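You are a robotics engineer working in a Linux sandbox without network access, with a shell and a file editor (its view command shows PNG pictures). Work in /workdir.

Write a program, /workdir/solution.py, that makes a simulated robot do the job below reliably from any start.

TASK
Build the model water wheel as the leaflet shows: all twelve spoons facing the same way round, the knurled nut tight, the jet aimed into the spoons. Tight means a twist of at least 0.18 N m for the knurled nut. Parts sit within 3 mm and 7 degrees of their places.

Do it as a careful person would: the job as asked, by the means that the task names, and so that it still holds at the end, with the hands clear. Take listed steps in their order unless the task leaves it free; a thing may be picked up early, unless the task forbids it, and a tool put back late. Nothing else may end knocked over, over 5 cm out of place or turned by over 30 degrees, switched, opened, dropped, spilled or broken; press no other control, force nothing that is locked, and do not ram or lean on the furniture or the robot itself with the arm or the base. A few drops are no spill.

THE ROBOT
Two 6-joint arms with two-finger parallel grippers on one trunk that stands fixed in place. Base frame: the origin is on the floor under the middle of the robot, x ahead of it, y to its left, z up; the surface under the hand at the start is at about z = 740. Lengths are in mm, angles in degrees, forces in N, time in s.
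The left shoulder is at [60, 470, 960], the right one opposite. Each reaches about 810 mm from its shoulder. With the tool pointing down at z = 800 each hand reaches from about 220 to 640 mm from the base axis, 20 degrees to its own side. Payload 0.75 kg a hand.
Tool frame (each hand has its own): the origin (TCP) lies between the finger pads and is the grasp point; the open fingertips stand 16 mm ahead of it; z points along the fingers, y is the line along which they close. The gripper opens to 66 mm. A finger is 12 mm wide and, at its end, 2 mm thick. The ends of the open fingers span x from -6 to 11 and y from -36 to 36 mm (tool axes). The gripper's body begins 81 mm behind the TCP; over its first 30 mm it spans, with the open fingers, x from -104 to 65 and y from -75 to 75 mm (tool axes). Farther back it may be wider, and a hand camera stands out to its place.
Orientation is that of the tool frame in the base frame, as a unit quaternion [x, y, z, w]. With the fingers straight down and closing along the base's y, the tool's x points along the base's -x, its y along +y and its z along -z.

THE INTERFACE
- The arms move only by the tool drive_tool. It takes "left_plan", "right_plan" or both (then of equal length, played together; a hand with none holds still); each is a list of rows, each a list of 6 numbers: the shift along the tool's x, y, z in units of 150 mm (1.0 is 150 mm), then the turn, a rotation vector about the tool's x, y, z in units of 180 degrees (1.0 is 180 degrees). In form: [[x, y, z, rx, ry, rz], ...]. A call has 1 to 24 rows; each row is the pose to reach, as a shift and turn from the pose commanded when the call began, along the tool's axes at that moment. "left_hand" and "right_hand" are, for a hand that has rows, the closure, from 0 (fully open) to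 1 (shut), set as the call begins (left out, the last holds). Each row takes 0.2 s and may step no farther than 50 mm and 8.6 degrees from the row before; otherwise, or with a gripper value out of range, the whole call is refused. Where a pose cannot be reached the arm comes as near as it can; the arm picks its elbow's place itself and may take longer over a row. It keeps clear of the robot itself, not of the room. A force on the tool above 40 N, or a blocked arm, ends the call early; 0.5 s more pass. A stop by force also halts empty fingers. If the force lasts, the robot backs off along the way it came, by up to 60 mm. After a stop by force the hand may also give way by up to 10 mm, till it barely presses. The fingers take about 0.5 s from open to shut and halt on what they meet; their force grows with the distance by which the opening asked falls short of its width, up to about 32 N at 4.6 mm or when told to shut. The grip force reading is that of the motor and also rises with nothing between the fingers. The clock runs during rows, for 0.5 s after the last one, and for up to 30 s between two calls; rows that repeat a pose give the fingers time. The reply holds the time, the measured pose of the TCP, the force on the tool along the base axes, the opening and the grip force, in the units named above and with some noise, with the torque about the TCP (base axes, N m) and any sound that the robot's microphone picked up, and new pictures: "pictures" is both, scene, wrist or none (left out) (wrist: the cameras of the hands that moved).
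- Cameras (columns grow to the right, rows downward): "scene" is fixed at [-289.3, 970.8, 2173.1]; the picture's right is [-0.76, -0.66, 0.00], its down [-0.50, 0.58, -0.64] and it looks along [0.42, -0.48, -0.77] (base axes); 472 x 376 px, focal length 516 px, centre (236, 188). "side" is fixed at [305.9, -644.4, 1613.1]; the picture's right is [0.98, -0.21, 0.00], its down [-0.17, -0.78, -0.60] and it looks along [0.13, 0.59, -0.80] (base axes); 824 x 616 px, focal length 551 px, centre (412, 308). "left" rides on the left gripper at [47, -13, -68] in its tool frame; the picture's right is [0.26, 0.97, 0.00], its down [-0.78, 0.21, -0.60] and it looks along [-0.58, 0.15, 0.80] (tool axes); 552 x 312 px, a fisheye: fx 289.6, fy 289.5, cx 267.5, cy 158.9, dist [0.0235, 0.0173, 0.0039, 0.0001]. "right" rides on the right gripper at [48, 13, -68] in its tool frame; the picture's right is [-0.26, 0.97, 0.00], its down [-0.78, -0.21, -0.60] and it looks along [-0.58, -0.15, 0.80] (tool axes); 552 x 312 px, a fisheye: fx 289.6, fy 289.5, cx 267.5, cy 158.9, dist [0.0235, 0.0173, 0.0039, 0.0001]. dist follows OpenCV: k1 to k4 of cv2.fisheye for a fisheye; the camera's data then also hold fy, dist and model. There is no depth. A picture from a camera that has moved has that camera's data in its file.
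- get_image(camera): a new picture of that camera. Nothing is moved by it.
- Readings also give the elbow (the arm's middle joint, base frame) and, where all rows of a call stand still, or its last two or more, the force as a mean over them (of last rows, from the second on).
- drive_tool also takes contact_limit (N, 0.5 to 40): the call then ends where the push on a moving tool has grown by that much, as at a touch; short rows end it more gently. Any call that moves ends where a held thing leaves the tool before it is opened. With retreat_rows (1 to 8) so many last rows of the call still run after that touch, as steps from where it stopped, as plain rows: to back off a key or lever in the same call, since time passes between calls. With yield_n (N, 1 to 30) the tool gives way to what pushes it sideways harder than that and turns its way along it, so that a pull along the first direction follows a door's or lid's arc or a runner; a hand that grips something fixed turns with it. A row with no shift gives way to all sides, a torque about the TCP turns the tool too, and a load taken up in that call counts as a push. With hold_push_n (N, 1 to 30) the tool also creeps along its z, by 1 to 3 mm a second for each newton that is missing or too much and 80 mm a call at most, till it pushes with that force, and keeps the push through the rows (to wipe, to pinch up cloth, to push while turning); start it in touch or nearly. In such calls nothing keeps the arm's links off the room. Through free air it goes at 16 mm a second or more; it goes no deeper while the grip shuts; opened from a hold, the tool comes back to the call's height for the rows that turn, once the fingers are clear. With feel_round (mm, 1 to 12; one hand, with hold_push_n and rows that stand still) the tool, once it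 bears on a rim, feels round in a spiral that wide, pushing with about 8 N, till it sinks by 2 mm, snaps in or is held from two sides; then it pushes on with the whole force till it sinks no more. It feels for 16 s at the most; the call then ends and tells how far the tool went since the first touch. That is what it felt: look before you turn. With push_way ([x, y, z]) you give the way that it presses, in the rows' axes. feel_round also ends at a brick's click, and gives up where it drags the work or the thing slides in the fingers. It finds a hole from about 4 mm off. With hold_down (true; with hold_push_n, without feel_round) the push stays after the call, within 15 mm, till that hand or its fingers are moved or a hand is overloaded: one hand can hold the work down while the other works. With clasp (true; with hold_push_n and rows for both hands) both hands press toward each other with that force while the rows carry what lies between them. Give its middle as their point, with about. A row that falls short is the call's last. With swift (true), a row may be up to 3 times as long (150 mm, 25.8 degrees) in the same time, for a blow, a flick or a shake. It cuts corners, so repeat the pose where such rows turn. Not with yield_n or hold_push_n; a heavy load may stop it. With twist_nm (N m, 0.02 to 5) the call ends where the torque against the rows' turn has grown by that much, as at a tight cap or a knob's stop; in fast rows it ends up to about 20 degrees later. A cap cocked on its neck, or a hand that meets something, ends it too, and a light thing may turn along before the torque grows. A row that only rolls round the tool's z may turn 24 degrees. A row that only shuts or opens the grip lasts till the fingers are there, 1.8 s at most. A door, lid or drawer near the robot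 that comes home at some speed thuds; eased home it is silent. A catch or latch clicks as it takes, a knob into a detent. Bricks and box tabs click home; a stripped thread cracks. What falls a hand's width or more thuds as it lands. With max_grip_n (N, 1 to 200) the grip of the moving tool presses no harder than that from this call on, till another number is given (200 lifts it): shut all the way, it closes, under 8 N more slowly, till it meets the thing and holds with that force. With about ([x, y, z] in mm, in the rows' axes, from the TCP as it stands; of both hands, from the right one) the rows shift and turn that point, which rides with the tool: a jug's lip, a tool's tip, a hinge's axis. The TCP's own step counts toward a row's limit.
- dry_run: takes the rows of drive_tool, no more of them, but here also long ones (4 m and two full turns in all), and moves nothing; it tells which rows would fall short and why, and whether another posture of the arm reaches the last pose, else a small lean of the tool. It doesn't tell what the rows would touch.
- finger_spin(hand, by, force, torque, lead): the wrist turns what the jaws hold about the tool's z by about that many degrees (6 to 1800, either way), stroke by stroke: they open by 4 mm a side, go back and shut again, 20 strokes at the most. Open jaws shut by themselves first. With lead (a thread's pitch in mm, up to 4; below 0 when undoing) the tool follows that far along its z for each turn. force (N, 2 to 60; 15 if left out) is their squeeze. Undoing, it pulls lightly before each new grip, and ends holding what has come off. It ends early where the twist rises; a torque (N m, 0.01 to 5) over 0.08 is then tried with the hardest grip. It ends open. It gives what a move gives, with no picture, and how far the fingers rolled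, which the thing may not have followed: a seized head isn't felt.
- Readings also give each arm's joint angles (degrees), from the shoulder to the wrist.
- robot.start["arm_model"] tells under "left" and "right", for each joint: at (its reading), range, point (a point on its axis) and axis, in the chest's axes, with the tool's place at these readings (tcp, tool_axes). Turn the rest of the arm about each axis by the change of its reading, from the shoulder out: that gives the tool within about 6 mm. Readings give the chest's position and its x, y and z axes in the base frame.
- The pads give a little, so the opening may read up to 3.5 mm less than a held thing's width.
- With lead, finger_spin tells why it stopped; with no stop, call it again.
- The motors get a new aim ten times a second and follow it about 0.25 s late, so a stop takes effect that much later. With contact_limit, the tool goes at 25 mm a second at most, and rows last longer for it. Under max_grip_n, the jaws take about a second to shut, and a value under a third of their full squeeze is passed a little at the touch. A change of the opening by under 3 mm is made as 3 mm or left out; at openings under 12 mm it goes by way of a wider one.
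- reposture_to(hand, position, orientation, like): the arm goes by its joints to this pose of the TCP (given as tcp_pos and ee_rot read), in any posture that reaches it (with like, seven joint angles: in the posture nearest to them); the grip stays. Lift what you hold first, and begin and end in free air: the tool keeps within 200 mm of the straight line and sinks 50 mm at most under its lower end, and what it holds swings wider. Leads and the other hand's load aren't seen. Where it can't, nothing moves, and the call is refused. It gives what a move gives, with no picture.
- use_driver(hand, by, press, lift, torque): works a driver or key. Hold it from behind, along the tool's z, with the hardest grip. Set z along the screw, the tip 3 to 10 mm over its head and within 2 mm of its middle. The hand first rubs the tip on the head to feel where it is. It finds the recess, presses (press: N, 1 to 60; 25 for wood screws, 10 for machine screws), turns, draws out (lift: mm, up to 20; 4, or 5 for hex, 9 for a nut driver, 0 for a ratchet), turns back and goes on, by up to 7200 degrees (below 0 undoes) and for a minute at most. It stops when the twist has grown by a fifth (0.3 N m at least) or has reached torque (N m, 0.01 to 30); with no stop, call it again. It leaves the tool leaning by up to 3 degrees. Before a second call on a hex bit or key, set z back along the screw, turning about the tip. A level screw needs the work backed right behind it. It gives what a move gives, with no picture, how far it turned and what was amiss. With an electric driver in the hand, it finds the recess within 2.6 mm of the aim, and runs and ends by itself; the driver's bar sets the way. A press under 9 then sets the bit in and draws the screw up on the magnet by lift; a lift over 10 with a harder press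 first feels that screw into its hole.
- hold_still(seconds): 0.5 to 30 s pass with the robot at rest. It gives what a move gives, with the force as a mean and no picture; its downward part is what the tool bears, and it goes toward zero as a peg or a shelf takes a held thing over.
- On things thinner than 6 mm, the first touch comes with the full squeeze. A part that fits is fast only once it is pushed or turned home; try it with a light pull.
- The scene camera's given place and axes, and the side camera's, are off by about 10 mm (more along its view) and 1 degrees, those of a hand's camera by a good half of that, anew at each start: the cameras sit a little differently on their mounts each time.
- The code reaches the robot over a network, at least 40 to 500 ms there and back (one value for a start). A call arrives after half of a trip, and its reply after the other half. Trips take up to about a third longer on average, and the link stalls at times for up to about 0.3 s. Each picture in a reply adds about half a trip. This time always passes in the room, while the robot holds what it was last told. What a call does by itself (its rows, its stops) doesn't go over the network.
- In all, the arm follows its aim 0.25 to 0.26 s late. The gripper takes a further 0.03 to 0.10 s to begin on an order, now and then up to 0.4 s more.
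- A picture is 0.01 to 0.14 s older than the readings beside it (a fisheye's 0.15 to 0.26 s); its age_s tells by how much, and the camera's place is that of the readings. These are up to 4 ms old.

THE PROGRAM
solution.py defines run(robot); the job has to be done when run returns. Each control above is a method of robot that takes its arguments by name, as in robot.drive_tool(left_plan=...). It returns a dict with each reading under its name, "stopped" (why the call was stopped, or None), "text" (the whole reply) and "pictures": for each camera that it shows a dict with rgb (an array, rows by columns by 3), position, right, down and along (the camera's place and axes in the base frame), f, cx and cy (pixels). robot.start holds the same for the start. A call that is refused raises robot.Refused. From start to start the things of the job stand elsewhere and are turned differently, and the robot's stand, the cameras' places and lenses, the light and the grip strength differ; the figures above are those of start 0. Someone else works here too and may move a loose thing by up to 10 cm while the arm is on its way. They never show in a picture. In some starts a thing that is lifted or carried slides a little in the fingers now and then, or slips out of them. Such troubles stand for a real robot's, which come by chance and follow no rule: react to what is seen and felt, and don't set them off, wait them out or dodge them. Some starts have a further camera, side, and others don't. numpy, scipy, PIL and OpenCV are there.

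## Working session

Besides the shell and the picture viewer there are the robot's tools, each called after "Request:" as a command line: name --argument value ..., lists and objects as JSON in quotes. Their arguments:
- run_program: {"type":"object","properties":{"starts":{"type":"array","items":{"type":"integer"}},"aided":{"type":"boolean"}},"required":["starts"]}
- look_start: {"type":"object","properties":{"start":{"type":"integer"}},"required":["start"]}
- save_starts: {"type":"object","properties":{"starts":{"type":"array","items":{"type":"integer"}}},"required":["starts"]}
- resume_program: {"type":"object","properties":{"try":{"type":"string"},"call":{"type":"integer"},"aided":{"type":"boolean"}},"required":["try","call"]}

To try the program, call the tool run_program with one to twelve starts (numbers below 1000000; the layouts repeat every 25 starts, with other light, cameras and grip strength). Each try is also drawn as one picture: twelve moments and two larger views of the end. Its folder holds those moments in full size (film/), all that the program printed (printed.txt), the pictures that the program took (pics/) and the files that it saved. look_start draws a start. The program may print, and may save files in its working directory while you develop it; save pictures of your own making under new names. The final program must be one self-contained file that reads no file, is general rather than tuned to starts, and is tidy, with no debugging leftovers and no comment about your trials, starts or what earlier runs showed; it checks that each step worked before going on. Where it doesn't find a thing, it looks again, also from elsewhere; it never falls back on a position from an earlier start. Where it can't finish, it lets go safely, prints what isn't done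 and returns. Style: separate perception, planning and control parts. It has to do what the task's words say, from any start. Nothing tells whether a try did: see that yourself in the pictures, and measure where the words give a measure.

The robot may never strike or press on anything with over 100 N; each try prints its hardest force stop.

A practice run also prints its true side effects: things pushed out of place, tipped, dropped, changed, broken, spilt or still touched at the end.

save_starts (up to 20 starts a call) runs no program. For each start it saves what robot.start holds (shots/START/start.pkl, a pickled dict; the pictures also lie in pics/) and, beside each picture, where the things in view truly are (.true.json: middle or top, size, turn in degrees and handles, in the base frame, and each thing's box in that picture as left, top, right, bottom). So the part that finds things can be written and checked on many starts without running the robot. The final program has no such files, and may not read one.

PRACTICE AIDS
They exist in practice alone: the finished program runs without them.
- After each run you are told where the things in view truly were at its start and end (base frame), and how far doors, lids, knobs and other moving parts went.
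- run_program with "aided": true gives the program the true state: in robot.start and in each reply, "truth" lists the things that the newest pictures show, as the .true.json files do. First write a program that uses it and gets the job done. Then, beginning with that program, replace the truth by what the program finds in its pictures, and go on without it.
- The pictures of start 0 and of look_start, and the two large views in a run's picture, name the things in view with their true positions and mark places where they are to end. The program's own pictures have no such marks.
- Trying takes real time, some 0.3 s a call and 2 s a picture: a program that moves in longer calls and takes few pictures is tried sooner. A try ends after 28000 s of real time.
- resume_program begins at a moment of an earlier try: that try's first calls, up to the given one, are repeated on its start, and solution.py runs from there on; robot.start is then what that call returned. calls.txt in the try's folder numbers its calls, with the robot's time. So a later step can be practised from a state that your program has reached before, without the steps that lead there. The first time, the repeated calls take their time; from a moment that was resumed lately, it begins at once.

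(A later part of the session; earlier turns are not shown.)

Request:
run_program --starts '[51,57,58,61,66,71,73,74,54,59,69,63]'

```text
start 51: the program ran to its end; ended at 2613 s after 903 calls; force stops 0; side effects: none; picture: runs/029_start51/film.png
truly, at the start (base frame, mm): wheel stand middle [520.0, -23.0, 793.0], turned 90.0 degrees; brass spoon middle [524.0, 409.0, 746.0], turned 12.0 degrees; brass spoon middle [422.0, 320.0, 764.0], turned 0.0 degrees; brass spoon middle [422.0, 280.0, 764.0], turned 0.0 degrees; brass spoon middle [422.0, 240.0, 764.0], turned 0.0 degrees; brass spoon middle [397.0, 399.0, 750.0], turned -176.0 degrees; brass spoon middle [442.0, 182.0, 756.0], turned 2.0 degrees; brass spoon middle [612.0, 385.0, 758.0], turned 80.0 degrees; brass spoon middle [552.0, 320.0, 764.0], turned 0.0 degrees; brass spoon middle [460.0, 432.0, 746.0], turned -92.0 degrees; brass spoon middle [342.0, 158.0, 746.0], turned 92.0 degrees; brass spoon middle [326.0, 281.0, 746.0], turned 123.0 degrees; brass spoon middle [546.0, 222.0, 758.0], turned 1.0 degrees; thrust washer middle [476.0, -421.0, 754.0], turned 9.0 degrees; wooden hub middle [570.0, -295.0, 784.0], turned -90.0 degrees; cover plate middle [417.0, -278.0, 758.0], turned -90.0 degrees
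truly, at the end (base frame, mm): wheel stand middle [511.0, -28.0, 793.0], turned 90.0 degrees; brass spoon middle [499.0, 45.0, 796.0], turned 98.0 degrees; brass spoon middle [486.0, -96.0, 796.0], turned -110.0 degrees; brass spoon middle [455.0, -75.0, 796.0], turned -140.0 degrees; brass spoon middle [524.0, -99.0, 796.0], turned -80.0 degrees; brass spoon middle [443.0, -2.0, 796.0], turned 159.0 degrees; brass spoon middle [579.0, -53.0, 796.0], turned -21.0 degrees; brass spoon middle [557.0, -84.0, 796.0], turned -52.0 degrees; brass spoon middle [583.0, -16.0, 796.0], turned 8.0 degrees; brass spoon middle [567.0, 19.0, 796.0], turned 38.0 degrees; brass spoon middle [465.0, 29.0, 796.0], turned 129.0 degrees; brass spoon middle [536.0, 41.0, 796.0], turned 69.0 degrees; brass spoon middle [439.0, -40.0, 796.0], turned -171.0 degrees; thrust washer middle [511.0, -28.0, 778.0], turned -125.0 degrees; wooden hub middle [511.0, -27.0, 816.0], turned 40.0 degrees; cover plate middle [511.0, -27.0, 812.0], turned -126.0 degrees
fit spoon 11: the left hand did not get hold

start 57: the program ran to its end; ended at 285 s after 84 calls; force stops 0; side effects: sw hub is still touched; picture: runs/029_start57/film.png
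truly, at the start (base frame, mm): wheel stand middle [467.0, -48.0, 793.0], turned -87.0 degrees; brass spoon middle [371.0, 361.0, 764.0], turned 2.0 degrees; brass spoon middle [372.0, 320.0, 764.0], turned 0.0 degrees; brass spoon middle [417.0, 325.0, 756.0], turned 87.0 degrees; brass spoon middle [415.0, 260.0, 756.0], turned -34.0 degrees; brass spoon middle [372.0, 200.0, 764.0], turned 0.0 degrees; brass spoon middle [372.0, 160.0, 764.0], turned 0.0 degrees; brass spoon middle [506.0, 372.0, 764.0], turned 57.0 degrees; brass spoon middle [364.0, 402.0, 746.0], turned 173.0 degrees; brass spoon middle [309.0, 331.0, 754.0], turned -61.0 degrees; brass spoon middle [502.0, 240.0, 764.0], turned 0.0 degrees; brass spoon middle [502.0, 200.0, 764.0], turned 0.0 degrees; brass spoon middle [311.0, 225.0, 754.0], turned 165.0 degrees; thrust washer middle [303.0, -376.0, 753.0], turned -153.0 degrees; wooden hub middle [520.0, -295.0, 784.0], turned -90.0 degrees; cover plate middle [367.0, -278.0, 758.0], turned -90.0 degrees
truly, at the end (base frame, mm): wheel stand middle [467.0, -48.0, 793.0], turned -87.0 degrees; brass spoon middle [371.0, 361.0, 764.0], turned 2.0 degrees; brass spoon middle [372.0, 320.0, 764.0], turned 0.0 degrees; brass spoon middle [417.0, 325.0, 756.0], turned 87.0 degrees; brass spoon middle [415.0, 260.0, 756.0], turned -34.0 degrees; brass spoon middle [372.0, 200.0, 764.0], turned 0.0 degrees; brass spoon middle [372.0, 160.0, 764.0], turned 0.0 degrees; brass spoon middle [506.0, 372.0, 764.0], turned 57.0 degrees; brass spoon middle [364.0, 402.0, 746.0], turned 173.0 degrees; brass spoon middle [309.0, 331.0, 754.0], turned -61.0 degrees; brass spoon middle [502.0, 240.0, 764.0], turned 0.0 degrees; brass spoon middle [502.0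, 200.0, 764.0], turned 0.0 degrees; brass spoon middle [311.0, 225.0, 754.0], turned 165.0 degrees; thrust washer middle [468.0, -48.0, 778.0], turned 66.0 degrees; wooden hub middle [518.0, -295.0, 789.0], turned -110.0 degrees; cover plate middle [367.0, -278.0, 758.0], turned -90.0 degrees
fit the hub: the hub cannot be made out in the hand
fit the hub: there is no room to put the hub down
fit the hub: there is no room to put the hub down
fit the hub: there is no room to put the hub down
fit the hub: there is no room to put the hub down
fit the hub: there is no room to put the hub down
fit the hub: there is no room to put the hub down
fit the hub: there is no room to put the hub down
fit the hub: there is no room to put the hub down
fit the hub: there is no room to put the hub down
fit the hub: there is no room to put the hub down
fit the hub: there is no room to put the hub down
fit the hub: there is no room to put the hub down
fit the hub: there is no room to put the hub down
NOT DONE fit the hub
take the hands away: there is no room to put the hub down
take the hands away: there is no room to put the hub down
take the hands away: there is no room to put the hub down
take the hands away: there is no room to put the hub down
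take the hands away: there is no room to put the hub down
take the hands away: there is no room to put the hub down
take the hands away: there is no room to put the hub down
take the hands away: there is no room to put the hub down
take the hands away: there is no room to put the hub down
take the hands away: there is no room to put the hub down
take the hands away: there is no room to put the hub down
take the hands away: there is no room to put the hub down
take the hands away: there is no room to put the hub down
take the hands away: there is no room to put the hub down

start 58: the program ran to its end; ended at 2088 s after 759 calls; force stops 0; side effects: none; picture: runs/029_start58/film.png
truly, at the start (base frame, mm): wheel stand middle [414.0, -86.0, 793.0], turned -96.0 degrees; brass spoon middle [322.0, 310.0, 764.0], turned 0.0 degrees; brass spoon middle [322.0, 270.0, 764.0], turned 0.0 degrees; brass spoon middle [322.0, 230.0, 764.0], turned 0.0 degrees; brass spoon middle [422.0, 381.0, 746.0], turned 4.0 degrees; brass spoon middle [243.0, 208.0, 746.0], turned -97.0 degrees; brass spoon middle [322.0, 110.0, 764.0], turned 0.0 degrees; brass spoon middle [452.0, 310.0, 764.0], turned 0.0 degrees; brass spoon middle [282.0, 392.0, 746.0], turned 37.0 degrees; brass spoon middle [452.0, 230.0, 764.0], turned 0.0 degrees; brass spoon middle [452.0, 190.0, 764.0], turned 0.0 degrees; brass spoon middle [452.0, 150.0, 764.0], turned 0.0 degrees; brass spoon middle [452.0, 110.0, 764.0], turned 0.0 degrees; thrust washer middle [289.0, -542.0, 744.0], turned 169.0 degrees; wooden hub middle [470.0, -345.0, 784.0], turned -90.0 degrees; cover plate middle [317.0, -328.0, 758.0], turned -90.0 degrees
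truly, at the end (base frame, mm): wheel stand middle [414.0, -86.0, 793.0], turned -96.0 degrees; brass spoon middle [480.0, -56.0, 796.0], turned 24.0 degrees; brass spoon middle [473.0, -128.0, 796.0], turned -36.0 degrees; brass spoon middle [486.0, -93.0, 796.0], turned -6.0 degrees; brass spoon middle [355.0, -43.0, 796.0], turned 144.0 degrees; brass spoon middle [347.0, -115.0, 796.0], turned -156.0 degrees; brass spoon middle [406.0, -158.0, 796.0], turned -96.0 degrees; brass spoon middle [371.0, -144.0, 796.0], turned -126.0 degrees; brass spoon middle [341.0, -78.0, 796.0], turned 174.0 degrees; brass spoon middle [443.0, -152.0, 796.0], turned -66.0 degrees; brass spoon middle [456.0, -26.0, 796.0], turned 54.0 degrees; brass spoon middle [420.0, -13.0, 796.0], turned 86.0 degrees; brass spoon middle [384.0, -19.0, 796.0], turned 114.0 degrees; thrust washer middle [414.0, -86.0, 778.0], turned 156.0 degrees; wooden hub middle [414.0, -85.0, 816.0], turned 114.0 degrees; cover plate middle [414.0, -86.0, 812.0], turned 39.0 degrees

start 61: the program ran to its end; ended at 2876 s after 1010 calls; force stops 0; side effects: none; picture: runs/029_start61/film.png
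truly, at the start (base frame, mm): wheel stand middle [525.0, 3.0, 793.0], turned -90.0 degrees; brass spoon middle [422.0, 410.0, 764.0], turned 0.0 degrees; brass spoon middle [422.0, 370.0, 764.0], turned 0.0 degrees; brass spoon middle [420.0, 330.0, 764.0], turned -2.0 degrees; brass spoon middle [313.0, 304.0, 746.0], turned 110.0 degrees; brass spoon middle [421.0, 192.0, 756.0], turned 47.0 degrees; brass spoon middle [343.0, 197.0, 746.0], turned -97.0 degrees; brass spoon middle [564.0, 458.0, 746.0], turned -167.0 degrees; brass spoon middle [451.0, 456.0, 745.0], turned -175.0 degrees; brass spoon middle [549.0, 365.0, 764.0], turned -65.0 degrees; brass spoon middle [552.0, 290.0, 764.0], turned 0.0 degrees; brass spoon middle [552.0, 250.0, 764.0], turned 0.0 degrees; brass spoon middle [470.0, 312.0, 756.0], turned 91.0 degrees; thrust washer middle [461.0, -440.0, 744.0], turned 107.0 degrees; wooden hub middle [566.0, -229.0, 784.0], turned -90.0 degrees; cover plate middle [413.0, -211.0, 758.0], turned -90.0 degrees
truly, at the end (base frame, mm): wheel stand middle [574.0, 16.0, 793.0], turned -89.0 degrees; brass spoon middle [522.0, 68.0, 796.0], turned 133.0 degrees; brass spoon middle [593.0, 86.0, 796.0], turned 73.0 degrees; brass spoon middle [555.0, 86.0, 796.0], turned 103.0 degrees; brass spoon middle [626.0, -36.0, 796.0], turned -47.0 degrees; brass spoon middle [644.0, -3.0, 796.0], turned -17.0 degrees; brass spoon middle [503.0, -3.0, 796.0], turned -167.0 degrees; brass spoon middle [644.0, 35.0, 796.0], turned 13.0 degrees; brass spoon middle [625.0, 68.0, 796.0], turned 43.0 degrees; brass spoon middle [593.0, -55.0, 796.0], turned -77.0 degrees; brass spoon middle [503.0, 35.0, 796.0], turned 163.0 degrees; brass spoon middle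 [522.0, -36.0, 796.0], turned -137.0 degrees; brass spoon middle [555.0, -55.0, 796.0], turned -106.0 degrees; thrust washer middle [573.0, 15.0, 778.0], turned 106.0 degrees; wooden hub middle [574.0, 16.0, 816.0], turned -74.0 degrees; cover plate middle [574.0, 16.0, 812.0], turned -45.0 degrees
fit spoon 1: the hub is not where it was
fit the nozzle: the nozzle is not where it was

start 66: the program ran to its end; ended at 5116 s after 1520 calls; force stops 0; side effects: none; picture: runs/029_start66/film.png
truly, at the start (base frame, mm): wheel stand middle [473.0, -74.0, 793.0], turned -179.0 degrees; brass spoon middle [324.0, 433.0, 746.0], turned -95.0 degrees; brass spoon middle [391.0, 429.0, 746.0], turned 49.0 degrees; brass spoon middle [415.0, 250.0, 756.0], turned 88.0 degrees; brass spoon middle [340.0, 212.0, 761.0], turned -168.0 degrees; brass spoon middle [412.0, 113.0, 746.0], turned -169.0 degrees; brass spoon middle [294.0, 409.0, 746.0], turned -98.0 degrees; brass spoon middle [512.0, 394.0, 757.0], turned 111.0 degrees; brass spoon middle [545.0, 383.0, 753.0], turned 91.0 degrees; brass spoon middle [502.0, 280.0, 764.0], turned 0.0 degrees; brass spoon middle [502.0, 240.0, 764.0], turned 0.0 degrees; brass spoon middle [502.0, 200.0, 764.0], turned 0.0 degrees; brass spoon middle [316.0, 136.0, 753.0], turned -88.0 degrees; thrust washer middle [374.0, -408.0, 754.0], turned 0.0 degrees; wooden hub middle [518.0, -304.0, 784.0], turned -91.0 degrees; cover plate middle [365.0, -285.0, 758.0], turned -91.0 degrees
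truly, at the end (base frame, mm): wheel stand middle [431.0, -58.0, 793.0], turned -177.0 degrees; brass spoon middle [502.0, -74.0, 796.0], turned -14.0 degrees; brass spoon middle [485.0, -107.0, 796.0], turned -44.0 degrees; brass spoon middle [445.0, 14.0, 796.0], turned 80.0 degrees; brass spoon middle [480.0, -4.0, 796.0], turned 47.0 degrees; brass spoon middle [409.0, 12.0, 796.0], turned 107.0 degrees; brass spoon middle [377.0, -9.0, 796.0], turned 137.0 degrees; brass spoon middle [362.0, -80.0, 796.0], turned -163.0 degrees; brass spoon middle [500.0, -36.0, 796.0], turned 17.0 degrees; brass spoon middle [416.0, -129.0, 796.0], turned -102.0 degrees; brass spoon middle [382.0, -112.0, 796.0], turned -133.0 degrees; brass spoon middle [454.0, -127.0, 796.0], turned -73.0 degrees; brass spoon middle [360.0, -42.0, 796.0], turned 167.0 degrees; thrust washer middle [430.0, -58.0, 778.0], turned -90.0 degrees; wooden hub middle [431.0, -58.0, 816.0], turned 77.0 degrees; cover plate middle [432.0, -58.0, 812.0], turned 166.0 degrees
fit the nut: the nut is not where it was
fit the nut: no nut is to be seen
fit the nut: the nut is not where it was
fit the pulley: no pulley is to be seen
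fit the pulley: no pulley is to be seen
fit the pulley: no pulley is to be seen
fit the pulley: no pulley is to be seen
fit the pulley: no pulley is to be seen
fit the pulley: no pulley is to be seen
fit the pulley: no pulley is to be seen
fit the pulley: no pulley is to be seen
fit the pulley: no pulley is to be seen
fit the pulley: no pulley is to be seen
fit the pulley: no pulley is to be seen
fit the pulley: no pulley is to be seen
fit the pulley: no pulley is to be seen
fit the pulley: no pulley is to be seen
NOT DONE fit the pulley

start 71: the program ran to its end; ended at 2430 s after 888 calls; force stops 0; side effects: none; picture: runs/029_start71/film.png
truly, at the start (base frame, mm): wheel stand middle [491.0, -81.0, 793.0], turned -89.0 degrees; brass spoon middle [359.0, 387.0, 746.0], turned 65.0 degrees; brass spoon middle [391.0, 285.0, 758.0], turned 176.0 degrees; brass spoon middle [372.0, 230.0, 764.0], turned 0.0 degrees; brass spoon middle [372.0, 190.0, 764.0], turned 0.0 degrees; brass spoon middle [372.0, 150.0, 764.0], turned 0.0 degrees; brass spoon middle [322.0, 66.0, 746.0], turned -175.0 degrees; brass spoon middle [594.0, 360.0, 746.0], turned -163.0 degrees; brass spoon middle [502.0, 270.0, 764.0], turned 0.0 degrees; brass spoon middle [502.0, 230.0, 764.0], turned 0.0 degrees; brass spoon middle [299.0, 352.0, 748.0], turned 81.0 degrees; brass spoon middle [289.0, 151.0, 746.0], turned 101.0 degrees; brass spoon middle [417.0, 113.0, 756.0], turned 87.0 degrees; thrust washer middle [411.0, -525.0, 752.0], turned -23.0 degrees; wooden hub middle [520.0, -345.0, 784.0], turned -90.0 degrees; cover plate middle [367.0, -328.0, 758.0], turned -90.0 degrees
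truly, at the end (base frame, mm): wheel stand middle [489.0, -81.0, 793.0], turned -89.0 degrees; brass spoon middle [429.0, -123.0, 796.0], turned -145.0 degrees; brass spoon middle [458.0, -148.0, 796.0], turned -115.0 degrees; brass spoon middle [554.0, -112.0, 796.0], turned -25.0 degrees; brass spoon middle [530.0, -141.0, 796.0], turned -56.0 degrees; brass spoon middle [561.0, -75.0, 796.0], turned 5.0 degrees; brass spoon middle [495.0, -154.0, 796.0], turned -85.0 degrees; brass spoon middle [447.0, -22.0, 796.0], turned 125.0 degrees; brass spoon middle [548.0, -40.0, 796.0], turned 35.0 degrees; brass spoon middle [519.0, -15.0, 796.0], turned 65.0 degrees; brass spoon middle [416.0, -88.0, 796.0], turned -175.0 degrees; brass spoon middle [481.0, -9.0, 796.0], turned 97.0 degrees; brass spoon middle [422.0, -51.0, 796.0], turned 155.0 degrees; thrust washer middle [489.0, -81.0, 778.0], turned 96.0 degrees; wooden hub middle [488.0, -81.0, 816.0], turned 125.0 degrees; cover plate middle [489.0, -81.0, 812.0], turned 154.0 degrees
fit spoon 12: the spoon is not where it was

start 73: the program ran to its end; ended at 2158 s after 767 calls; force stops 0; side effects: none; picture: runs/029_start73/film.png
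truly, at the start (base frame, mm): wheel stand middle [413.0, -4.0, 793.0], turned 4.0 degrees; brass spoon middle [348.0, 460.0, 746.0], turned -16.0 degrees; brass spoon middle [321.0, 370.0, 764.0], turned 0.0 degrees; brass spoon middle [500.0, 456.0, 745.0], turned 179.0 degrees; brass spoon middle [322.0, 290.0, 764.0], turned 0.0 degrees; brass spoon middle [322.0, 250.0, 764.0], turned 0.0 degrees; brass spoon middle [322.0, 210.0, 764.0], turned 0.0 degrees; brass spoon middle [231.0, 443.0, 745.0], turned -68.0 degrees; brass spoon middle [446.0, 249.0, 764.0], turned -5.0 degrees; brass spoon middle [270.0, 253.0, 756.0], turned -86.0 degrees; brass spoon middle [412.0, 319.0, 760.0], turned -14.0 degrees; brass spoon middle [252.0, 457.0, 751.0], turned 98.0 degrees; brass spoon middle [393.0, 389.0, 756.0], turned 98.0 degrees; thrust washer middle [357.0, -428.0, 751.0], turned -67.0 degrees; wooden hub middle [470.0, -245.0, 784.0], turned -90.0 degrees; cover plate middle [317.0, -228.0, 758.0], turned -90.0 degrees
truly, at the end (base frame, mm): wheel stand middle [412.0, -4.0, 793.0], turned 4.0 degrees; brass spoon middle [383.0, 63.0, 796.0], turned 113.0 degrees; brass spoon middle [484.0, -12.0, 796.0], turned -7.0 degrees; brass spoon middle [339.0, 4.0, 796.0], turned 173.0 degrees; brass spoon middle [368.0, -63.0, 796.0], turned -127.0 degrees; brass spoon middle [471.0, -47.0, 796.0], turned -36.0 degrees; brass spoon middle [404.0, -76.0, 796.0], turned -96.0 degrees; brass spoon middle [442.0, -71.0, 796.0], turned -66.0 degrees; brass spoon middle [479.0, 25.0, 796.0], turned 23.0 degrees; brass spoon middle [418.0, 69.0, 796.0], turned 86.0 degrees; brass spoon middle [455.0, 55.0, 796.0], turned 53.0 degrees; brass spoon middle [353.0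, 39.0, 796.0], turned 143.0 degrees; brass spoon middle [345.0, -33.0, 796.0], turned -157.0 degrees; thrust washer middle [412.0, -4.0, 778.0], turned 65.0 degrees; wooden hub middle [412.0, -4.0, 816.0], turned 144.0 degrees; cover plate middle [412.0, -3.0, 812.0], turned 53.0 degrees

start 74: the program ran to its end; ended at 2208 s after 802 calls; force stops 0; side effects: none; picture: runs/029_start74/film.png
truly, at the start (base frame, mm): wheel stand middle [410.0, 19.0, 793.0], turned -96.0 degrees; brass spoon middle [247.0, 323.0, 750.0], turned -88.0 degrees; brass spoon middle [385.0, 481.0, 746.0], turned 33.0 degrees; brass spoon middle [384.0, 371.0, 756.0], turned -84.0 degrees; brass spoon middle [249.0, 478.0, 746.0], turned 30.0 degrees; brass spoon middle [322.0, 250.0, 764.0], turned 0.0 degrees; brass spoon middle [322.0, 210.0, 764.0], turned 0.0 degrees; brass spoon middle [514.0, 448.0, 751.0], turned 119.0 degrees; brass spoon middle [452.0, 370.0, 764.0], turned 0.0 degrees; brass spoon middle [244.0, 209.0, 750.0], turned -81.0 degrees; brass spoon middle [443.0, 316.0, 764.0], turned -152.0 degrees; brass spoon middle [452.0, 250.0, 764.0], turned 0.0 degrees; brass spoon middle [452.0, 210.0, 764.0], turned 0.0 degrees; thrust washer middle [341.0, -394.0, 754.0], turned 82.0 degrees; wooden hub middle [470.0, -245.0, 784.0], turned -90.0 degrees; cover plate middle [317.0, -228.0, 758.0], turned -90.0 degrees
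truly, at the end (base frame, mm): wheel stand middle [410.0, 19.0, 793.0], turned -96.0 degrees; brass spoon middle [352.0, -24.0, 796.0], turned -143.0 degrees; brass spoon middle [367.0, 77.0, 796.0], turned 127.0 degrees; brass spoon middle [402.0, 91.0, 796.0], turned 96.0 degrees; brass spoon middle [338.0, 11.0, 796.0], turned -174.0 degrees; brass spoon middle [454.0, -39.0, 796.0], turned -53.0 degrees; brass spoon middle [483.0, 27.0, 796.0], turned 6.0 degrees; brass spoon middle [439.0, 86.0, 796.0], turned 66.0 degrees; brass spoon middle [420.0, -53.0, 796.0], turned -81.0 degrees; brass spoon middle [344.0, 48.0, 796.0], turned 156.0 degrees; brass spoon middle [478.0, -9.0, 796.0], turned -23.0 degrees; brass spoon middle [382.0, -48.0, 796.0], turned -113.0 degrees; brass spoon middle [469.0, 63.0, 796.0], turned 37.0 degrees; thrust washer middle [410.0, 19.0, 778.0], turned -70.0 degrees; wooden hub middle [410.0, 19.0, 816.0], turned 157.0 degrees; cover plate middle [410.0, 19.0, 812.0], turned 125.0 degrees
fit spoon 7: the spoon is not where it was

start 54: the program ran to its end; ended at 2449 s after 826 calls; force stops 0; side effects: none; picture: runs/029_start54/film.png
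truly, at the start (base frame, mm): wheel stand middle [415.0, -90.0, 793.0], turned -90.0 degrees; brass spoon middle [302.0, 364.0, 746.0], turned 20.0 degrees; brass spoon middle [234.0, 272.0, 745.0], turned -92.0 degrees; brass spoon middle [315.0, 233.0, 764.0], turned 1.0 degrees; brass spoon middle [393.0, 73.0, 753.0], turned 152.0 degrees; brass spoon middle [316.0, 152.0, 764.0], turned -1.0 degrees; brass spoon middle [366.0, 199.0, 756.0], turned 80.0 degrees; brass spoon middle [449.0, 325.0, 762.0], turned -177.0 degrees; brass spoon middle [368.0, 290.0, 756.0], turned -14.0 degrees; brass spoon middle [511.0, 318.0, 756.0], turned 73.0 degrees; brass spoon middle [447.0, 189.0, 764.0], turned -1.0 degrees; brass spoon middle [446.0, 149.0, 764.0], turned -1.0 degrees; brass spoon middle [465.0, 355.0, 746.0], turned -173.0 degrees; thrust washer middle [285.0, -509.0, 751.0], turned -12.0 degrees; wooden hub middle [468.0, -333.0, 784.0], turned -92.0 degrees; cover plate middle [315.0, -311.0, 758.0], turned -92.0 degrees
truly, at the end (base frame, mm): wheel stand middle [359.0, -100.0, 793.0], turned -89.0 degrees; brass spoon middle [362.0, -27.0, 796.0], turned 88.0 degrees; brass spoon middle [353.0, -173.0, 796.0], turned -94.0 degrees; brass spoon middle [431.0, -105.0, 796.0], turned -4.0 degrees; brass spoon middle [390.0, -165.0, 796.0], turned -64.0 degrees; brass spoon middle [419.0, -140.0, 796.0], turned -34.0 degrees; brass spoon middle [293.0, -132.0, 796.0], turned -154.0 degrees; brass spoon middle [424.0, -68.0, 796.0], turned 26.0 degrees; brass spoon middle [286.0, -94.0, 796.0], turned 175.0 degrees; brass spoon middle [298.0, -59.0, 796.0], turned 146.0 degrees; brass spoon middle [326.0, -35.0, 796.0], turned 117.0 degrees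; brass spoon middle [399.0, -40.0, 796.0], turned 56.0 degrees; brass spoon middle [317.0, -160.0, 796.0], turned -124.0 degrees; thrust washer middle [359.0, -100.0, 778.0], turned 84.0 degrees; wooden hub middle [358.0, -100.0, 816.0], turned -155.0 degrees; cover plate middle [359.0, -100.0, 812.0], turned 160.0 degrees
fit spoon 2: the hub is not where it was
fit spoon 4: the left arm was stopped: stopped in row 7 (left hand): the held thing left the tool; the commanded pose is now the measured one

start 59: the program ran to its end; ended at 2250 s after 743 calls; force stops 0; side effects: none; picture: runs/029_start59/film.png
truly, at the start (base frame, mm): wheel stand middle [409.0, -49.0, 793.0], turned -83.0 degrees; brass spoon middle [330.0, 409.0, 751.0], turned 87.0 degrees; brass spoon middle [321.0, 321.0, 764.0], turned 2.0 degrees; brass spoon middle [322.0, 280.0, 764.0], turned 0.0 degrees; brass spoon middle [268.0, 445.0, 746.0], turned 15.0 degrees; brass spoon middle [232.0, 324.0, 746.0], turned 86.0 degrees; brass spoon middle [314.0, 172.0, 764.0], turned 164.0 degrees; brass spoon middle [515.0, 402.0, 746.0], turned 6.0 degrees; brass spoon middle [452.0, 320.0, 764.0], turned 0.0 degrees; brass spoon middle [367.0, 285.0, 756.0], turned 90.0 degrees; brass spoon middle [452.0, 240.0, 764.0], turned 0.0 degrees; brass spoon middle [452.0, 200.0, 764.0], turned 0.0 degrees; brass spoon middle [452.0, 160.0, 764.0], turned 0.0 degrees; thrust washer middle [239.0, -438.0, 749.0], turned 112.0 degrees; wooden hub middle [470.0, -295.0, 784.0], turned -90.0 degrees; cover plate middle [317.0, -278.0, 758.0], turned -90.0 degrees
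truly, at the end (base frame, mm): wheel stand middle [406.0, -50.0, 793.0], turned -83.0 degrees; brass spoon middle [355.0, 2.0, 796.0], turned 134.0 degrees; brass spoon middle [387.0, 21.0, 796.0], turned 104.0 degrees; brass spoon middle [476.0, -31.0, 796.0], turned 14.0 degrees; brass spoon middle [336.0, -69.0, 796.0], turned -165.0 degrees; brass spoon middle [336.0, -31.0, 796.0], turned 165.0 degrees; brass spoon middle [476.0, -69.0, 796.0], turned -15.0 degrees; brass spoon middle [458.0, -101.0, 796.0], turned -45.0 degrees; brass spoon middle [425.0, -120.0, 796.0], turned -75.0 degrees; brass spoon middle [355.0, -101.0, 796.0], turned -135.0 degrees; brass spoon middle [387.0, -120.0, 796.0], turned -106.0 degrees; brass spoon middle [458.0, 2.0, 796.0], turned 44.0 degrees; brass spoon middle [424.0, 21.0, 796.0], turned 77.0 degrees; thrust washer middle [406.0, -49.0, 778.0], turned 23.0 degrees; wooden hub middle [406.0, -50.0, 816.0], turned 104.0 degrees; cover plate middle [407.0, -50.0, 812.0], turned 149.0 degrees

start 69: the program ran to its end; ended at 2544 s after 865 calls; force stops 0; side effects: none; picture: runs/029_start69/film.png
truly, at the start (base frame, mm): wheel stand middle [506.0, -36.0, 793.0], turned -81.0 degrees; brass spoon middle [558.0, 440.0, 746.0], turned -6.0 degrees; brass spoon middle [422.0, 320.0, 764.0], turned 0.0 degrees; brass spoon middle [480.0, 273.0, 756.0], turned -24.0 degrees; brass spoon middle [347.0, 200.0, 750.0], turned -90.0 degrees; brass spoon middle [466.0, 422.0, 746.0], turned 42.0 degrees; brass spoon middle [388.0, 400.0, 752.0], turned -170.0 degrees; brass spoon middle [472.0, 206.0, 756.0], turned -143.0 degrees; brass spoon middle [552.0, 320.0, 764.0], turned 0.0 degrees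; brass spoon middle [617.0, 394.0, 752.0], turned 85.0 degrees; brass spoon middle [343.0, 304.0, 746.0], turned 95.0 degrees; brass spoon middle [552.0, 200.0, 764.0], turned 0.0 degrees; brass spoon middle [552.0, 160.0, 764.0], turned 0.0 degrees; thrust washer middle [341.0, -490.0, 744.0], turned -3.0 degrees; wooden hub middle [570.0, -295.0, 784.0], turned -90.0 degrees; cover plate middle [417.0, -278.0, 758.0], turned -90.0 degrees
truly, at the end (base frame, mm): wheel stand middle [506.0, -35.0, 793.0], turned -81.0 degrees; brass spoon middle [449.0, 10.0, 796.0], turned 141.0 degrees; brass spoon middle [461.0, -92.0, 796.0], turned -129.0 degrees; brass spoon middle [563.0, -81.0, 796.0], turned -39.0 degrees; brass spoon middle [438.0, -62.0, 796.0], turned -159.0 degrees; brass spoon middle [574.0, -8.0, 796.0], turned 21.0 degrees; brass spoon middle [578.0, -46.0, 796.0], turned -9.0 degrees; brass spoon middle [434.0, -24.0, 796.0], turned 171.0 degrees; brass spoon middle [533.0, -103.0, 796.0], turned -69.0 degrees; brass spoon middle [480.0, 33.0, 796.0], turned 111.0 degrees; brass spoon middle [496.0, -107.0, 796.0], turned -99.0 degrees; brass spoon middle [552.0, 22.0, 796.0], turned 51.0 degrees; brass spoon middle [516.0, 37.0, 796.0], turned 83.0 degrees; thrust washer middle [507.0, -35.0, 778.0], turned 167.0 degrees; wooden hub middle [506.0, -35.0, 816.0], turned 51.0 degrees; cover plate middle [506.0, -34.0, 812.0], turned 4.0 degrees

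start 63: the program ran to its end; ended at 2141 s after 787 calls; force stops 0; side effects: none; picture: runs/029_start63/film.png
truly, at the start (base frame, mm): wheel stand middle [508.0, 14.0, 793.0], turned -95.0 degrees; brass spoon middle [345.0, 301.0, 748.0], turned -91.0 degrees; brass spoon middle [406.0, 444.0, 751.0], turned 141.0 degrees; brass spoon middle [389.0, 380.0, 764.0], turned 29.0 degrees; brass spoon middle [422.0, 290.0, 764.0], turned 0.0 degrees; brass spoon middle [422.0, 250.0, 764.0], turned 0.0 degrees; brass spoon middle [422.0, 210.0, 764.0], turned 0.0 degrees; brass spoon middle [489.0, 442.0, 753.0], turned -70.0 degrees; brass spoon middle [552.0, 370.0, 764.0], turned 0.0 degrees; brass spoon middle [552.0, 330.0, 764.0], turned 0.0 degrees; brass spoon middle [552.0, 290.0, 764.0], turned 0.0 degrees; brass spoon middle [600.0, 433.0, 753.0], turned 95.0 degrees; brass spoon middle [552.0, 210.0, 764.0], turned 0.0 degrees; thrust washer middle [358.0, -339.0, 754.0], turned 142.0 degrees; wooden hub middle [563.0, -252.0, 784.0], turned -90.0 degrees; cover plate middle [410.0, -235.0, 758.0], turned -90.0 degrees
truly, at the end (base frame, mm): wheel stand middle [510.0, 13.0, 793.0], turned -95.0 degrees; brass spoon middle [480.0, 80.0, 796.0], turned 114.0 degrees; brass spoon middle [437.0, 21.0, 796.0], turned 174.0 degrees; brass spoon middle [468.0, -46.0, 796.0], turned -126.0 degrees; brass spoon middle [540.0, -53.0, 796.0], turned -66.0 degrees; brass spoon middle [503.0, -59.0, 796.0], turned -96.0 degrees; brass spoon middle [570.0, -28.0, 796.0], turned -36.0 degrees; brass spoon middle [576.0, 44.0, 796.0], turned 24.0 degrees; brass spoon middle [583.0, 7.0, 796.0], turned -5.0 degrees; brass spoon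 middle [553.0, 73.0, 796.0], turned 54.0 degrees; brass spoon middle [518.0, 86.0, 796.0], turned 83.0 degrees; brass spoon middle [444.0, -17.0, 796.0], turned -155.0 degrees; brass spoon middle [451.0, 56.0, 796.0], turned 144.0 degrees; thrust washer middle [510.0, 14.0, 778.0], turned 28.0 degrees; wooden hub middle [510.0, 14.0, 816.0], turned 24.0 degrees; cover plate middle [510.0, 13.0, 812.0], turned -59.0 degrees
```

```bash
cd /workdir; for s in 51 57 58 61 66 71 73 74 54 59 69 63; do echo "== $s"; grep -E "TROUBLE|CENSUS|FAILED|END|SOUND|^[0-9]+ !" runs/029_start$s/log.txt | cut -c1-200 | awk '!seen[substr($0,index($0," "))]++' | head -20; done
```

```text
== 51
475 TROUBLE the left hand did not get hold
480 ! mat rack [ 0.4 -6.3  0.  -0.   0.   0. ]
903 END cpu 194s wall 4770s mem 338MB
== 57
84 TROUBLE the hub cannot be made out in the hand
84 TROUBLE there is no room to put the hub down
84 FAILED fit the hub
84 END cpu 49s wall 504s mem 328MB
== 58
377   CENSUS .XXXXXXXX.X. .XXXXXXXX.X. [ 0.4 -0.  -0.  -0.  -0.  -0.  -0.   0.   0.9 -0.   1.  -1. ]
437 ! drag l [247.  208.8 746.2] [-21.7  12.5   0. ] cost 0.64 [ 2.  -0.7 -0.5] [-18.3   9.2  -0. ] -> [-19.6   7.9   0.3]
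453   CENSUS .XXXXXXXXXXX X.XXXXXXXXXX [ 0.8 -1.   1.   1.   1.   1.   1.   0.5  1.   0.8  1.   1. ]
759 END cpu 131s wall 3847s mem 347MB
== 61
145 TROUBLE the hub is not where it was
238   CENSUS ..XXX....... ..XXX....... [-0.  -0.  -0.  -0.  -0.4  0.  -1.  -1.  -1.  -0.  -0.  -0. ]
586 ! drag l [344.6 198.1 746.8] [-25.   0.   0.] cost 0.60 [ 0.2  0.9 -1.9] [-23.4  -0.1  -2.2] -> [-21.   -0.5  -2.1]
963 ! drag r [ 527.7 -420.2  764.4] [ -0. -25.   0.] cost 0.21 [2.2 0.9 1.9] [ -0.  -25.7  -4.7] -> [ -1.4 -26.3  -2.9]
963 TROUBLE the nozzle is not where it was
1010 END cpu 160s wall 5765s mem 343MB
== 66
60 ! draw [-39.2  12.6  -0.5] [-42.7  14.6   0. ]
419   CENSUS .XXXXXXXXX.. .XXXXXXXXX.. [-0.2 -0.3  1.   1.   1.   1.   1.   0.8  1.   1.  -1.  -1. ]
433   CENSUS .XXXXXXXXX.. .XXXXXXXXX.. [-1.  -0.2  0.6 -0.2  1.   1.   1.   1.   1.   1.  -1.  -1. ]
466   CENSUS .XXXXXXXXX.. .XXXXXXXXX.. [-1.   0.5  0.4 -0.2  1.   1.   1.   1.   1.   1.  -1.  -1. ]
467   CENSUS .XXXXXXXXX.. .XXXXXXXXX.. [-1.   1.   0.5 -0.3  1.   1.   1.   1.   1.   1.  -1.  -1. ]
493   CENSUS .XXXXXXXXX.X .XXXXXXXXX.X [-1.   1.   0.7  0.1  0.5  1.   0.4  1.   1.   1.  -1.  -0.2]
609   CENSUS XXXXXXXXXXXX XXXXXXXXXXXX [ 1.   1.   1.  -0.3  1.   1.   1.   1.   1.   1.   1.   1. ]
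610   CENSUS XXXXXXXXXXXX XXXXXXXXXXXX [ 1.   1.   1.  -0.2  1.   1.   1.   1.   1.   1.   1.   1. ]
627 TROUBLE the nut is not where it was
675 TROUBLE no nut is to be seen
954 TROUBLE no pulley is to be seen
1474 FAILED fit the pulley
1520 END cpu 304s wall 6483s mem 335MB
== 71
239   CENSUS ...XXXX..... ....XXXX.... [-1. -1. -1. -1.  1.  1.  1.  1. -1. -1. -1. -1.]
540 ! drag l [299.1 352.1 748.2] [-12.5  21.7   0. ] cost 0.61 [ 0.1  0.5 -4.5] [-11.7  20.6  -4.5] -> [-12.   17.6  -4.2]
580 TROUBLE the spoon is not where it was
888 END cpu 166s wall 4324s mem 342MB
== 73
767 END cpu 136s wall 4012s mem 335MB
== 74
225 TROUBLE the spoon is not where it was
467 ! drag l [249.9 323.6 749.6] [-25.   0.   0.] cost 0.49 [ 1.4  0.1 -1.3] [-20.9  -1.4  -0.5] -> [-7.8 -1.  -3.9]
478 ! drag l [242.  322.9 744.1] [-12.5  21.7   0. ] cost 1.22 [ 2.2 -0.2 -0. ] [-8.9 19.1 -0. ] -> [-20.5  16.9   0.3]
802 END cpu 156s wall 4031s mem 328MB
== 54
136 TROUBLE the hub is not where it was
193 TROUBLE the left arm was stopped: stopped in row 7 (left hand): the held thing left the tool; the commanded pose is now the measured one
826 END cpu 158s wall 4369s mem 328MB
== 59
196   CENSUS ..XX.XX..... ...XX.XX.... [-0.8 -0.6 -0.3  1.   1.  -1.   1.   1.  -1.  -1.  -1.  -1. ]
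424 ! drag l [514.9 399.4 745.6] [-12.5  21.7   0. ] cost 0.50 [ 3.2 -0.1  0.6] [-9.3 19.4  0.1] -> [-6.  13.  -0.9]
743 END cpu 139s wall 4091s mem 350MB
== 69
482 ! drag l [349.4 199.8 748.6] [-25.   0.   0.] cost 0.20 [ 0.3 -0.3 -5.2] [-25.2   0.4  -5.7] -> [-2.  -0.4 -2.2]
494 ! drag l [347.1 198.8 747.5] [-21.7 -12.5   0. ] cost 0.62 [ 0.3  0.1 -4.8] [-20.4 -12.1  -5.1] -> [-1.  -8.  -1.9]
505 ! drag l [346.3 191.3 745. ] [-21.7 -12.5   0. ] cost 0.89 [ 0.5 -0.8 -0.4] [-17.5 -13.7   0.2] -> [-15.3 -13.1  -0.5]
576 ! drag l [346.2 303.1 745.7] [-21.7 -12.5   0. ] cost 0.51 [ 0.8 -0.7 -0.9] [-17.9 -14.   -0.4] -> [-14.9 -13.6  -1.8]
865 END cpu 155s wall 4521s mem 331MB
== 63
404   CENSUS .XX.XXXXXXXX X.XX.XXXXXXX [ 1.  -1.   1.   1.  -1.   1.   1.   1.   1.   1.   0.3  0.9]
787 END cpu 147s wall 4216s mem 343MB
```

```bash
cd /workdir && cat src/80_job.py
```

```text
# ----------------------------------------------------------------------------------------------------------------
# The job
# ----------------------------------------------------------------------------------------------------------------

ATTEMPTS = 14
TIGHT_TWIST, MOST_TURNS = 0.2, 7
RECKONING_ERRORS = (ArithmeticError, LookupError, ValueError, cv2.error)


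class Job:
    """The steps of the leaflet. Each is checked, and tried again if it did not work."""

    def __init__(self, robot):
        self.crew = Crew(robot)
        self.arms, self.scene, self.planner = self.crew.arms, self.crew.scene, self.crew.planner
        self.missing, self.stand_home = {}, None

    def steps(self):
        def fitting(shape):
            return f'fit the {shape.name}', partial(self.fit, shape, 1)

        spoons = [(f'fit spoon {count}', partial(self.fit, SPOON, count)) for count in range(1, SLOTS + 1)]
        return [('find the parts', self.find_parts), ('set the stand within reach', self.set_stand), fitting(WASHER),
                fitting(HUB), *spoons, ('check the spoons', self.check_spoons), fitting(COVER), fitting(NUT),
                ('tighten the nut', self.tighten), fitting(PULLEY), fitting(NOZZLE),
                ('take the hands away', self.clear_hands)]

    def persist(self, name, step):
        """Returns whether the step was done in the end."""
        trouble = None
        for attempt in range(ATTEMPTS):
            try:
                if trouble:
                    self.recover(trouble, afresh=attempt % 5 == 0)
                step()
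                return True
            except (Trouble, *RECKONING_ERRORS) as error:
                print(f'{name}: {error}')
                trouble = error
        return False

    def recover(self, trouble, afresh):
        """Frees the hands, and brings the scene up to date after some trouble. Afresh, a load is put down."""
        for arm in self.arms.values():
            if arm.load is not None and arm.gap < EMPTY_GAP:
                self.missing[arm.load.shape] = np.r_[arm.held()[0].centre[:2], TABLE + 20]
                arm.load = arm.grip = None
        for arm in self.arms.values():
            self.crew.withdraw(arm)
        if isinstance(trouble, Astray):
            if trouble.thing.base is None and trouble.thing.shape is not STAND:
                self.missing[trouble.thing.shape] = trouble.thing.centre
                self.scene.things[:] = self.scene.without(trouble.thing)
            else:
                self.find_stand()
        for arm in self.arms.values():
            if arm.load is not None and (afresh or arm.load.merit < POOR_MERIT):
                self.crew.put_down(arm)

    def free_arm(self, point):
        """The empty hand that is nearest to a point, with the other out of its way."""
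        arm = min((arm for arm in self.arms.values() if arm.load is None),
                  key=lambda arm: np.linalg.norm(point - SHOULDERS[arm.side]))
        self.crew.park(arm.mate)
        return arm

    def survey(self):
        for arm in self.arms.values():
            if arm.gap < FULL_GAP - 3:
                arm.set_gap(FULL_GAP)
        return self.crew.survey(self.arms[RIGHT]) + self.crew.survey(self.arms[LEFT])

    def find_parts(self):
        views = self.survey()
        self.scene.furnish(*read_surveys(views))
        self.stand_home = self.scene.stand.place.copy()
        for shape in LOOKS:
            self.scene.things += find(views, shape, self.scene, SLOTS if shape is SPOON else 1)

    def set_stand(self):
        """Draws the stand a little nearer, if the hands could hardly get at its socket where it is."""
        stand = self.scene.stand
        if self.planner.stand_shift(stand, self.stand_home) is not None:
            arm = self.free_arm(stand.place)
            self.look_at_base(arm, WASHER)
            move = self.planner.stand_shift(stand, self.stand_home)
            if move is not None:
                self.crew.draw_stand(arm, stand, move)
                self.look_at_base(arm, WASHER)

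    def find_stand(self):
        stand = self.scene.stand
        point = stand.place + 60 * UP
        views = self.crew.inspect(self.free_arm(point), point, 4, 240)
        self.scene.move(stand, find_landmark(views, STAND, stand.place[:2] + [[-260], [260]]).pose)
        self.stand_home = stand.place.copy()

    def search(self, shape, views, bounds=None):
        """Adds a part of a shape to the scene, if the views show one on the table or on the stand."""
        for raised in (0, 25, 50):
            found = find(views, shape, self.scene, 1, bounds, raised)
            self.scene.things += found
            if found:
                return True
        return False

    def search_near(self, shape, point):
        arm, views = self.free_arm(point), []
        for height, reach in ((180, 140), (270, 240)):
            views += self.crew.inspect(arm, point, 3, height)
            if self.search(shape, views, point[:2] + [[-reach], [reach]]):
                return

    def base_for(self, shape):
        return self.scene.all(seat_of(shape).base)[0]

    def places_for(self, shape):
        return self.base_for(shape).pose @ seat_of(shape).poses

    def free_places(self, shape, part=None):
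        """For each place of a shape's seat, whether it is free, or will be once a part has been taken."""
        return np.array([all(thing is part for thing in self.scene.at_place(shape, pose))
                         for pose in self.places_for(shape)])

    def choose(self, shape, drags=3):
        """A loose part of a shape, and its way. It is looked for where it went missing, or else everywhere.

        If there is little room for the fingers round it, it is drawn clear first, so many times at the most.
        """
        if shape in self.missing:
            self.search_near(shape, self.missing.pop(shape))
        if not self.scene.loose(shape) and not self.search(shape, self.survey()):
            raise Trouble(f'no {shape.name} is to be seen')
        for part in self.planner.in_turn(self.scene.loose(shape)):
            way = self.planner.way_from_table(part, self.places_for(shape))
            if drags and not (way and way.holds[0].askew is STRAIGHT) and self.draw_clear(part):
                return self.choose(shape, drags - 1)
            if way:
                return part, way
        part = self.scene.loose(shape)[0]
        self.look_at_base(self.free_arm(self.places_for(shape)[0, :3, 3]), shape)
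        self.crew.check_part(part, self.crew.inspect(self.free_arm(part.centre), part.centre, 3))
        raise Trouble(f'the hands cannot get at the {shape.name}')

    def draw_clear(self, part):
        """Draws a loose part to where there is more room round it. Returns whether there was a way to try that."""
        drag = self.planner.drag(part)
        if drag is None:
            return False
        arm = self.arms[drag.side]
        self.crew.park(arm.mate)
        self.crew.check_part(part, self.crew.inspect(arm, part.centre, 2))
        drag = self.planner.drag(part)
        if drag and drag.side == arm.side:
            self.crew.drag(arm, part, drag)
        return True

    def fetch(self, shape):
        """Takes up a part. Returns the views of its base that were taken for it."""
        part, way = self.choose(shape)
        base_views, last = [], way.holds[-1]
        if shape is not SPOON or not self.scene.seated(SPOON):
            base_views = self.look_at_base(self.arms[last.side], shape)
        if shape is SPOON and not self.scene.on_wheel(part):
            base_views = self.turn_wheel_to(last) or base_views

        def way_for(hand):
            places = self.places_for(shape)
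            return (self.planner.way_from_table(part, places[self.free_places(shape, part)], [hand.side])
                    or self.scene.on_wheel(part) and self.planner.way_from_table(part, places, [hand.side]))

        first = self.arms[way.holds[0].side]
        for arm in (first, first.mate):
            if arm is first or way_for(arm):
                self.crew.park(arm.mate)
                views = self.crew.inspect(arm, part.centre, 2)
                self.crew.check_part(part, views)
                way = way_for(arm)
                if way:
                    self.crew.take(arm, part, way.holds[0], views)
                    return base_views
        raise Trouble(f'the hands cannot get at the {shape.name}')

    def turn_wheel_to(self, hold):
        """Turns the wheel till a hold can get at a free slot. Returns the views taken after that, if it was turned."""
        views = []
        for _ in range(4):
            turn = self.planner.wheel_turn(hold, self.places_for(SPOON), self.free_places(SPOON))
            if not turn:
                break
            self.crew.turn_wheel(self.base_for(SPOON), turn * 360 // SLOTS)
            views = self.look_at_base(self.arms[hold.side], SPOON)
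        return views

    def look_at_base(self, arm, shape):
        """Brings the place of a shape's seat up to date. Returns the views that were taken."""
        base, seat = self.base_for(shape), seat_of(shape)
        self.crew.park(arm.mate)
        views = self.crew.inspect(arm, apply(base.pose, seat.poses[:, :3, 3].mean(0) + seat.entry / 2 * UP), 2)
        self.crew.check_base(base, views)
        if shape is PULLEY:
            base.pose = refit_square(views, base, self.scene)
        return views

    def carrier(self):
        return next((arm for arm in self.arms.values() if arm.load is not None), None)

    def fit(self, shape, count):
        """Sees to it that so many parts of a shape are in their places."""
        while len(self.scene.seated(shape)) < count:
            if self.carrier():
                self.crew.check_load(self.carrier(), self.carrier().look())
            base_views = self.look_at_base(self.carrier(), shape) if self.carrier() else self.fetch(shape)
            base, places = self.base_for(shape), seat_of(shape).poses[self.free_places(shape)]
            for _ in range(5):
                arm = self.carrier()
                grip = arm.grip._replace(pose=inverse(arm.load.pose))
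                way = self.planner.way_from_hand(arm.side, shape, grip, base.pose @ places)
                if way is None:
                    self.crew.put_down(arm)
                    raise Trouble(f'the {shape.name} has to be taken anew')
                if len(way.holds) == 1:
                    break
                self.crew.pass_over(arm, way.holds[1])
            else:
                raise Trouble(f'the {shape.name} still lies wrongly in the hand')
            self.crew.park(arm.mate)
            place = places[self.planner.nearest_goal(arm.side, arm.joints, shape, grip, base.pose @ places)]
            self.crew.seat(arm, base, place, [view for view in base_views if view.calibration is arm.calibration])
            self.check_seated(arm, shape, place, [self.crew.release(arm, arm.grip.gap, picture=True)])

    def check_seated(self, arm, shape, place, views):
        """Checks that a part is in a place on its base, from more sides if some views leave doubt."""
        base = self.base_for(shape)
        part = Thing(shape, base.pose @ place)
        self.scene.set_place(shape, part.pose, part)
        found, lead = refit_seated(views, shape, part.pose, self.scene)
        if lead < DOUBT:
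            views = self.crew.inspect(arm, part.centre, 2)
            self.crew.check_base(base, views)
            self.scene.things.remove(part)
            found, lead = refit_seated(views, shape, base.pose @ place, self.scene)
        if lead < -DOUBT:
            self.scene.set_place(shape, base.pose @ place, found)
            self.crew.check_part(found, views)
            raise Trouble(f'the {shape.name} is not in its place')
        self.scene.set_place(shape, base.pose @ place, Thing(shape, base.pose @ place, base))

    def check_spoons(self):
        """Looks the wheel over; spoons that are not in their slots are fitted again."""
        self.fit(SPOON, SLOTS)
        hub = self.base_for(SPOON)
        arm = self.free_arm(hub.centre)
        views = self.crew.inspect(arm, hub.centre, 4, 190)
        self.crew.check_base(hub, views)
        if len(self.scene.seated(SPOON)) < SLOTS:
            raise Trouble('a slot is empty')
        for slot in seat_of(SPOON).poses:
            self.check_seated(arm, SPOON, slot, views)

    def tighten(self):
        """One hand holds the wheel by a spoon, and the other turns the nut till both feel the twist."""
        hub, nut = self.base_for(NUT), self.scene.seated(NUT)[0]
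        plan = self.planner.tightening(nut)
        if plan is None:
            raise Trouble('the hands cannot both get at the wheel')
        stroke, spoon, grip = plan
        arm = self.arms[stroke.side]
        self.look_at_base(arm.mate, NUT)
        arm.mate.set_gap(grip.gap)
        self.crew.move(arm.mate, backed(spoon.pose @ grip.pose))
        self.crew.reach(arm.mate, spoon.pose @ grip.pose)
        self.crew.shut(arm.mate, grip)
        self.crew.check_base(hub, self.crew.inspect(arm, nut.place, 2, 130))

        def tools():
            return [shift(nut.place) @ rz(turn) @ stroke.grip.pose for turn in stroke.headings]

        arm.set_gap(stroke.grip.gap)
        self.crew.move(arm, backed(tools()[0]))
        self.crew.reach(arm, tools()[0])
        twists, gaps, sweep = [], [], np.ptp(stroke.headings)
        for _ in range(MOST_TURNS * 360 // sweep):
            idle = sweep * sum(gap < 0.8 for gap in gaps)
            self.crew.shut(arm, stroke.grip, GENTLE_SQUEEZE + 3 * max(idle // 180 - 1, 0))
            tight = self.turn_nut(arm, tools(), nut.place, twists)
            arm.set_gap(stroke.grip.gap)
            if tight:
                gaps.append(self.check_nut(nut, arm.go_straight(backed(arm.pose), pace=5, picture=True), 0))
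                break
            gaps.append(self.check_nut(nut, arm.go_along(tools()[::-1], picture=True), PITCH * sweep / 360))
        self.crew.release(arm.mate, grip.gap)
        if not tight or min(gaps[-2:]) > 2:
            raise Trouble('the nut is not tight on the cover')

    def turn_nut(self, arm, tools, centre, twists):
        """Makes one stroke, a little at a time, and notes the twists. It ends when the nut has clearly felt tight."""
        for first in range(1, len(tools), 4):
            arm.go_along([shift(-0.7 * UP) @ tool for tool in tools[first:first + 4]], free=False)
            both = arm.twist_about(centre), -arm.mate.twist_about(centre)
            twists.append(min(np.mean(both), min(both) + 0.06))
            if sum(max(twist - TIGHT_TWIST, 0) for twist in twists) > 0.15:
                return True
        return False

    def check_nut(self, nut, view, sunk):
        """Sees where the nut is after it should have sunk by so much. Returns how far it is above the cover."""
        hub, lowest = nut.base, DRUM_TOP + COVER_TOP + NUT_HEIGHT / 2
        nut.pose = hub.pose @ shift(0, 0, max(apply(inverse(hub.pose), nut.place)[2] - sunk, lowest))
        laden, others = self.scene.laden(hub), self.scene.without(hub, *self.scene.borne_by(hub))
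        self.scene.move_base(hub, align([view], laden, AXLE_SD, NARROW, others).pose)
        nut.pose = refit([view], nut, np.array([0.3, 0.3, 1.5, 0.3, 0.3, 0.3]), self.scene.things).pose
        return apply(inverse(hub.pose), nut.place)[2] - lowest

    def clear_hands(self):
        for arm in self.arms.values():
            self.crew.withdraw(arm)
        for arm in self.arms.values():
            if arm.load is not None:
                self.crew.put_down(arm)
        for arm in self.arms.values():
            self.crew.park(arm)


def run(robot):
    job = Job(robot)
    steps = job.steps()
    for index, (name, step) in enumerate(steps):
        if not job.persist(name, step):
            print('Not done:', ', '.join(name for name, _ in steps[index:-1]))
            job.persist(*steps[-1])
            return
    print('The water wheel is built.')
```

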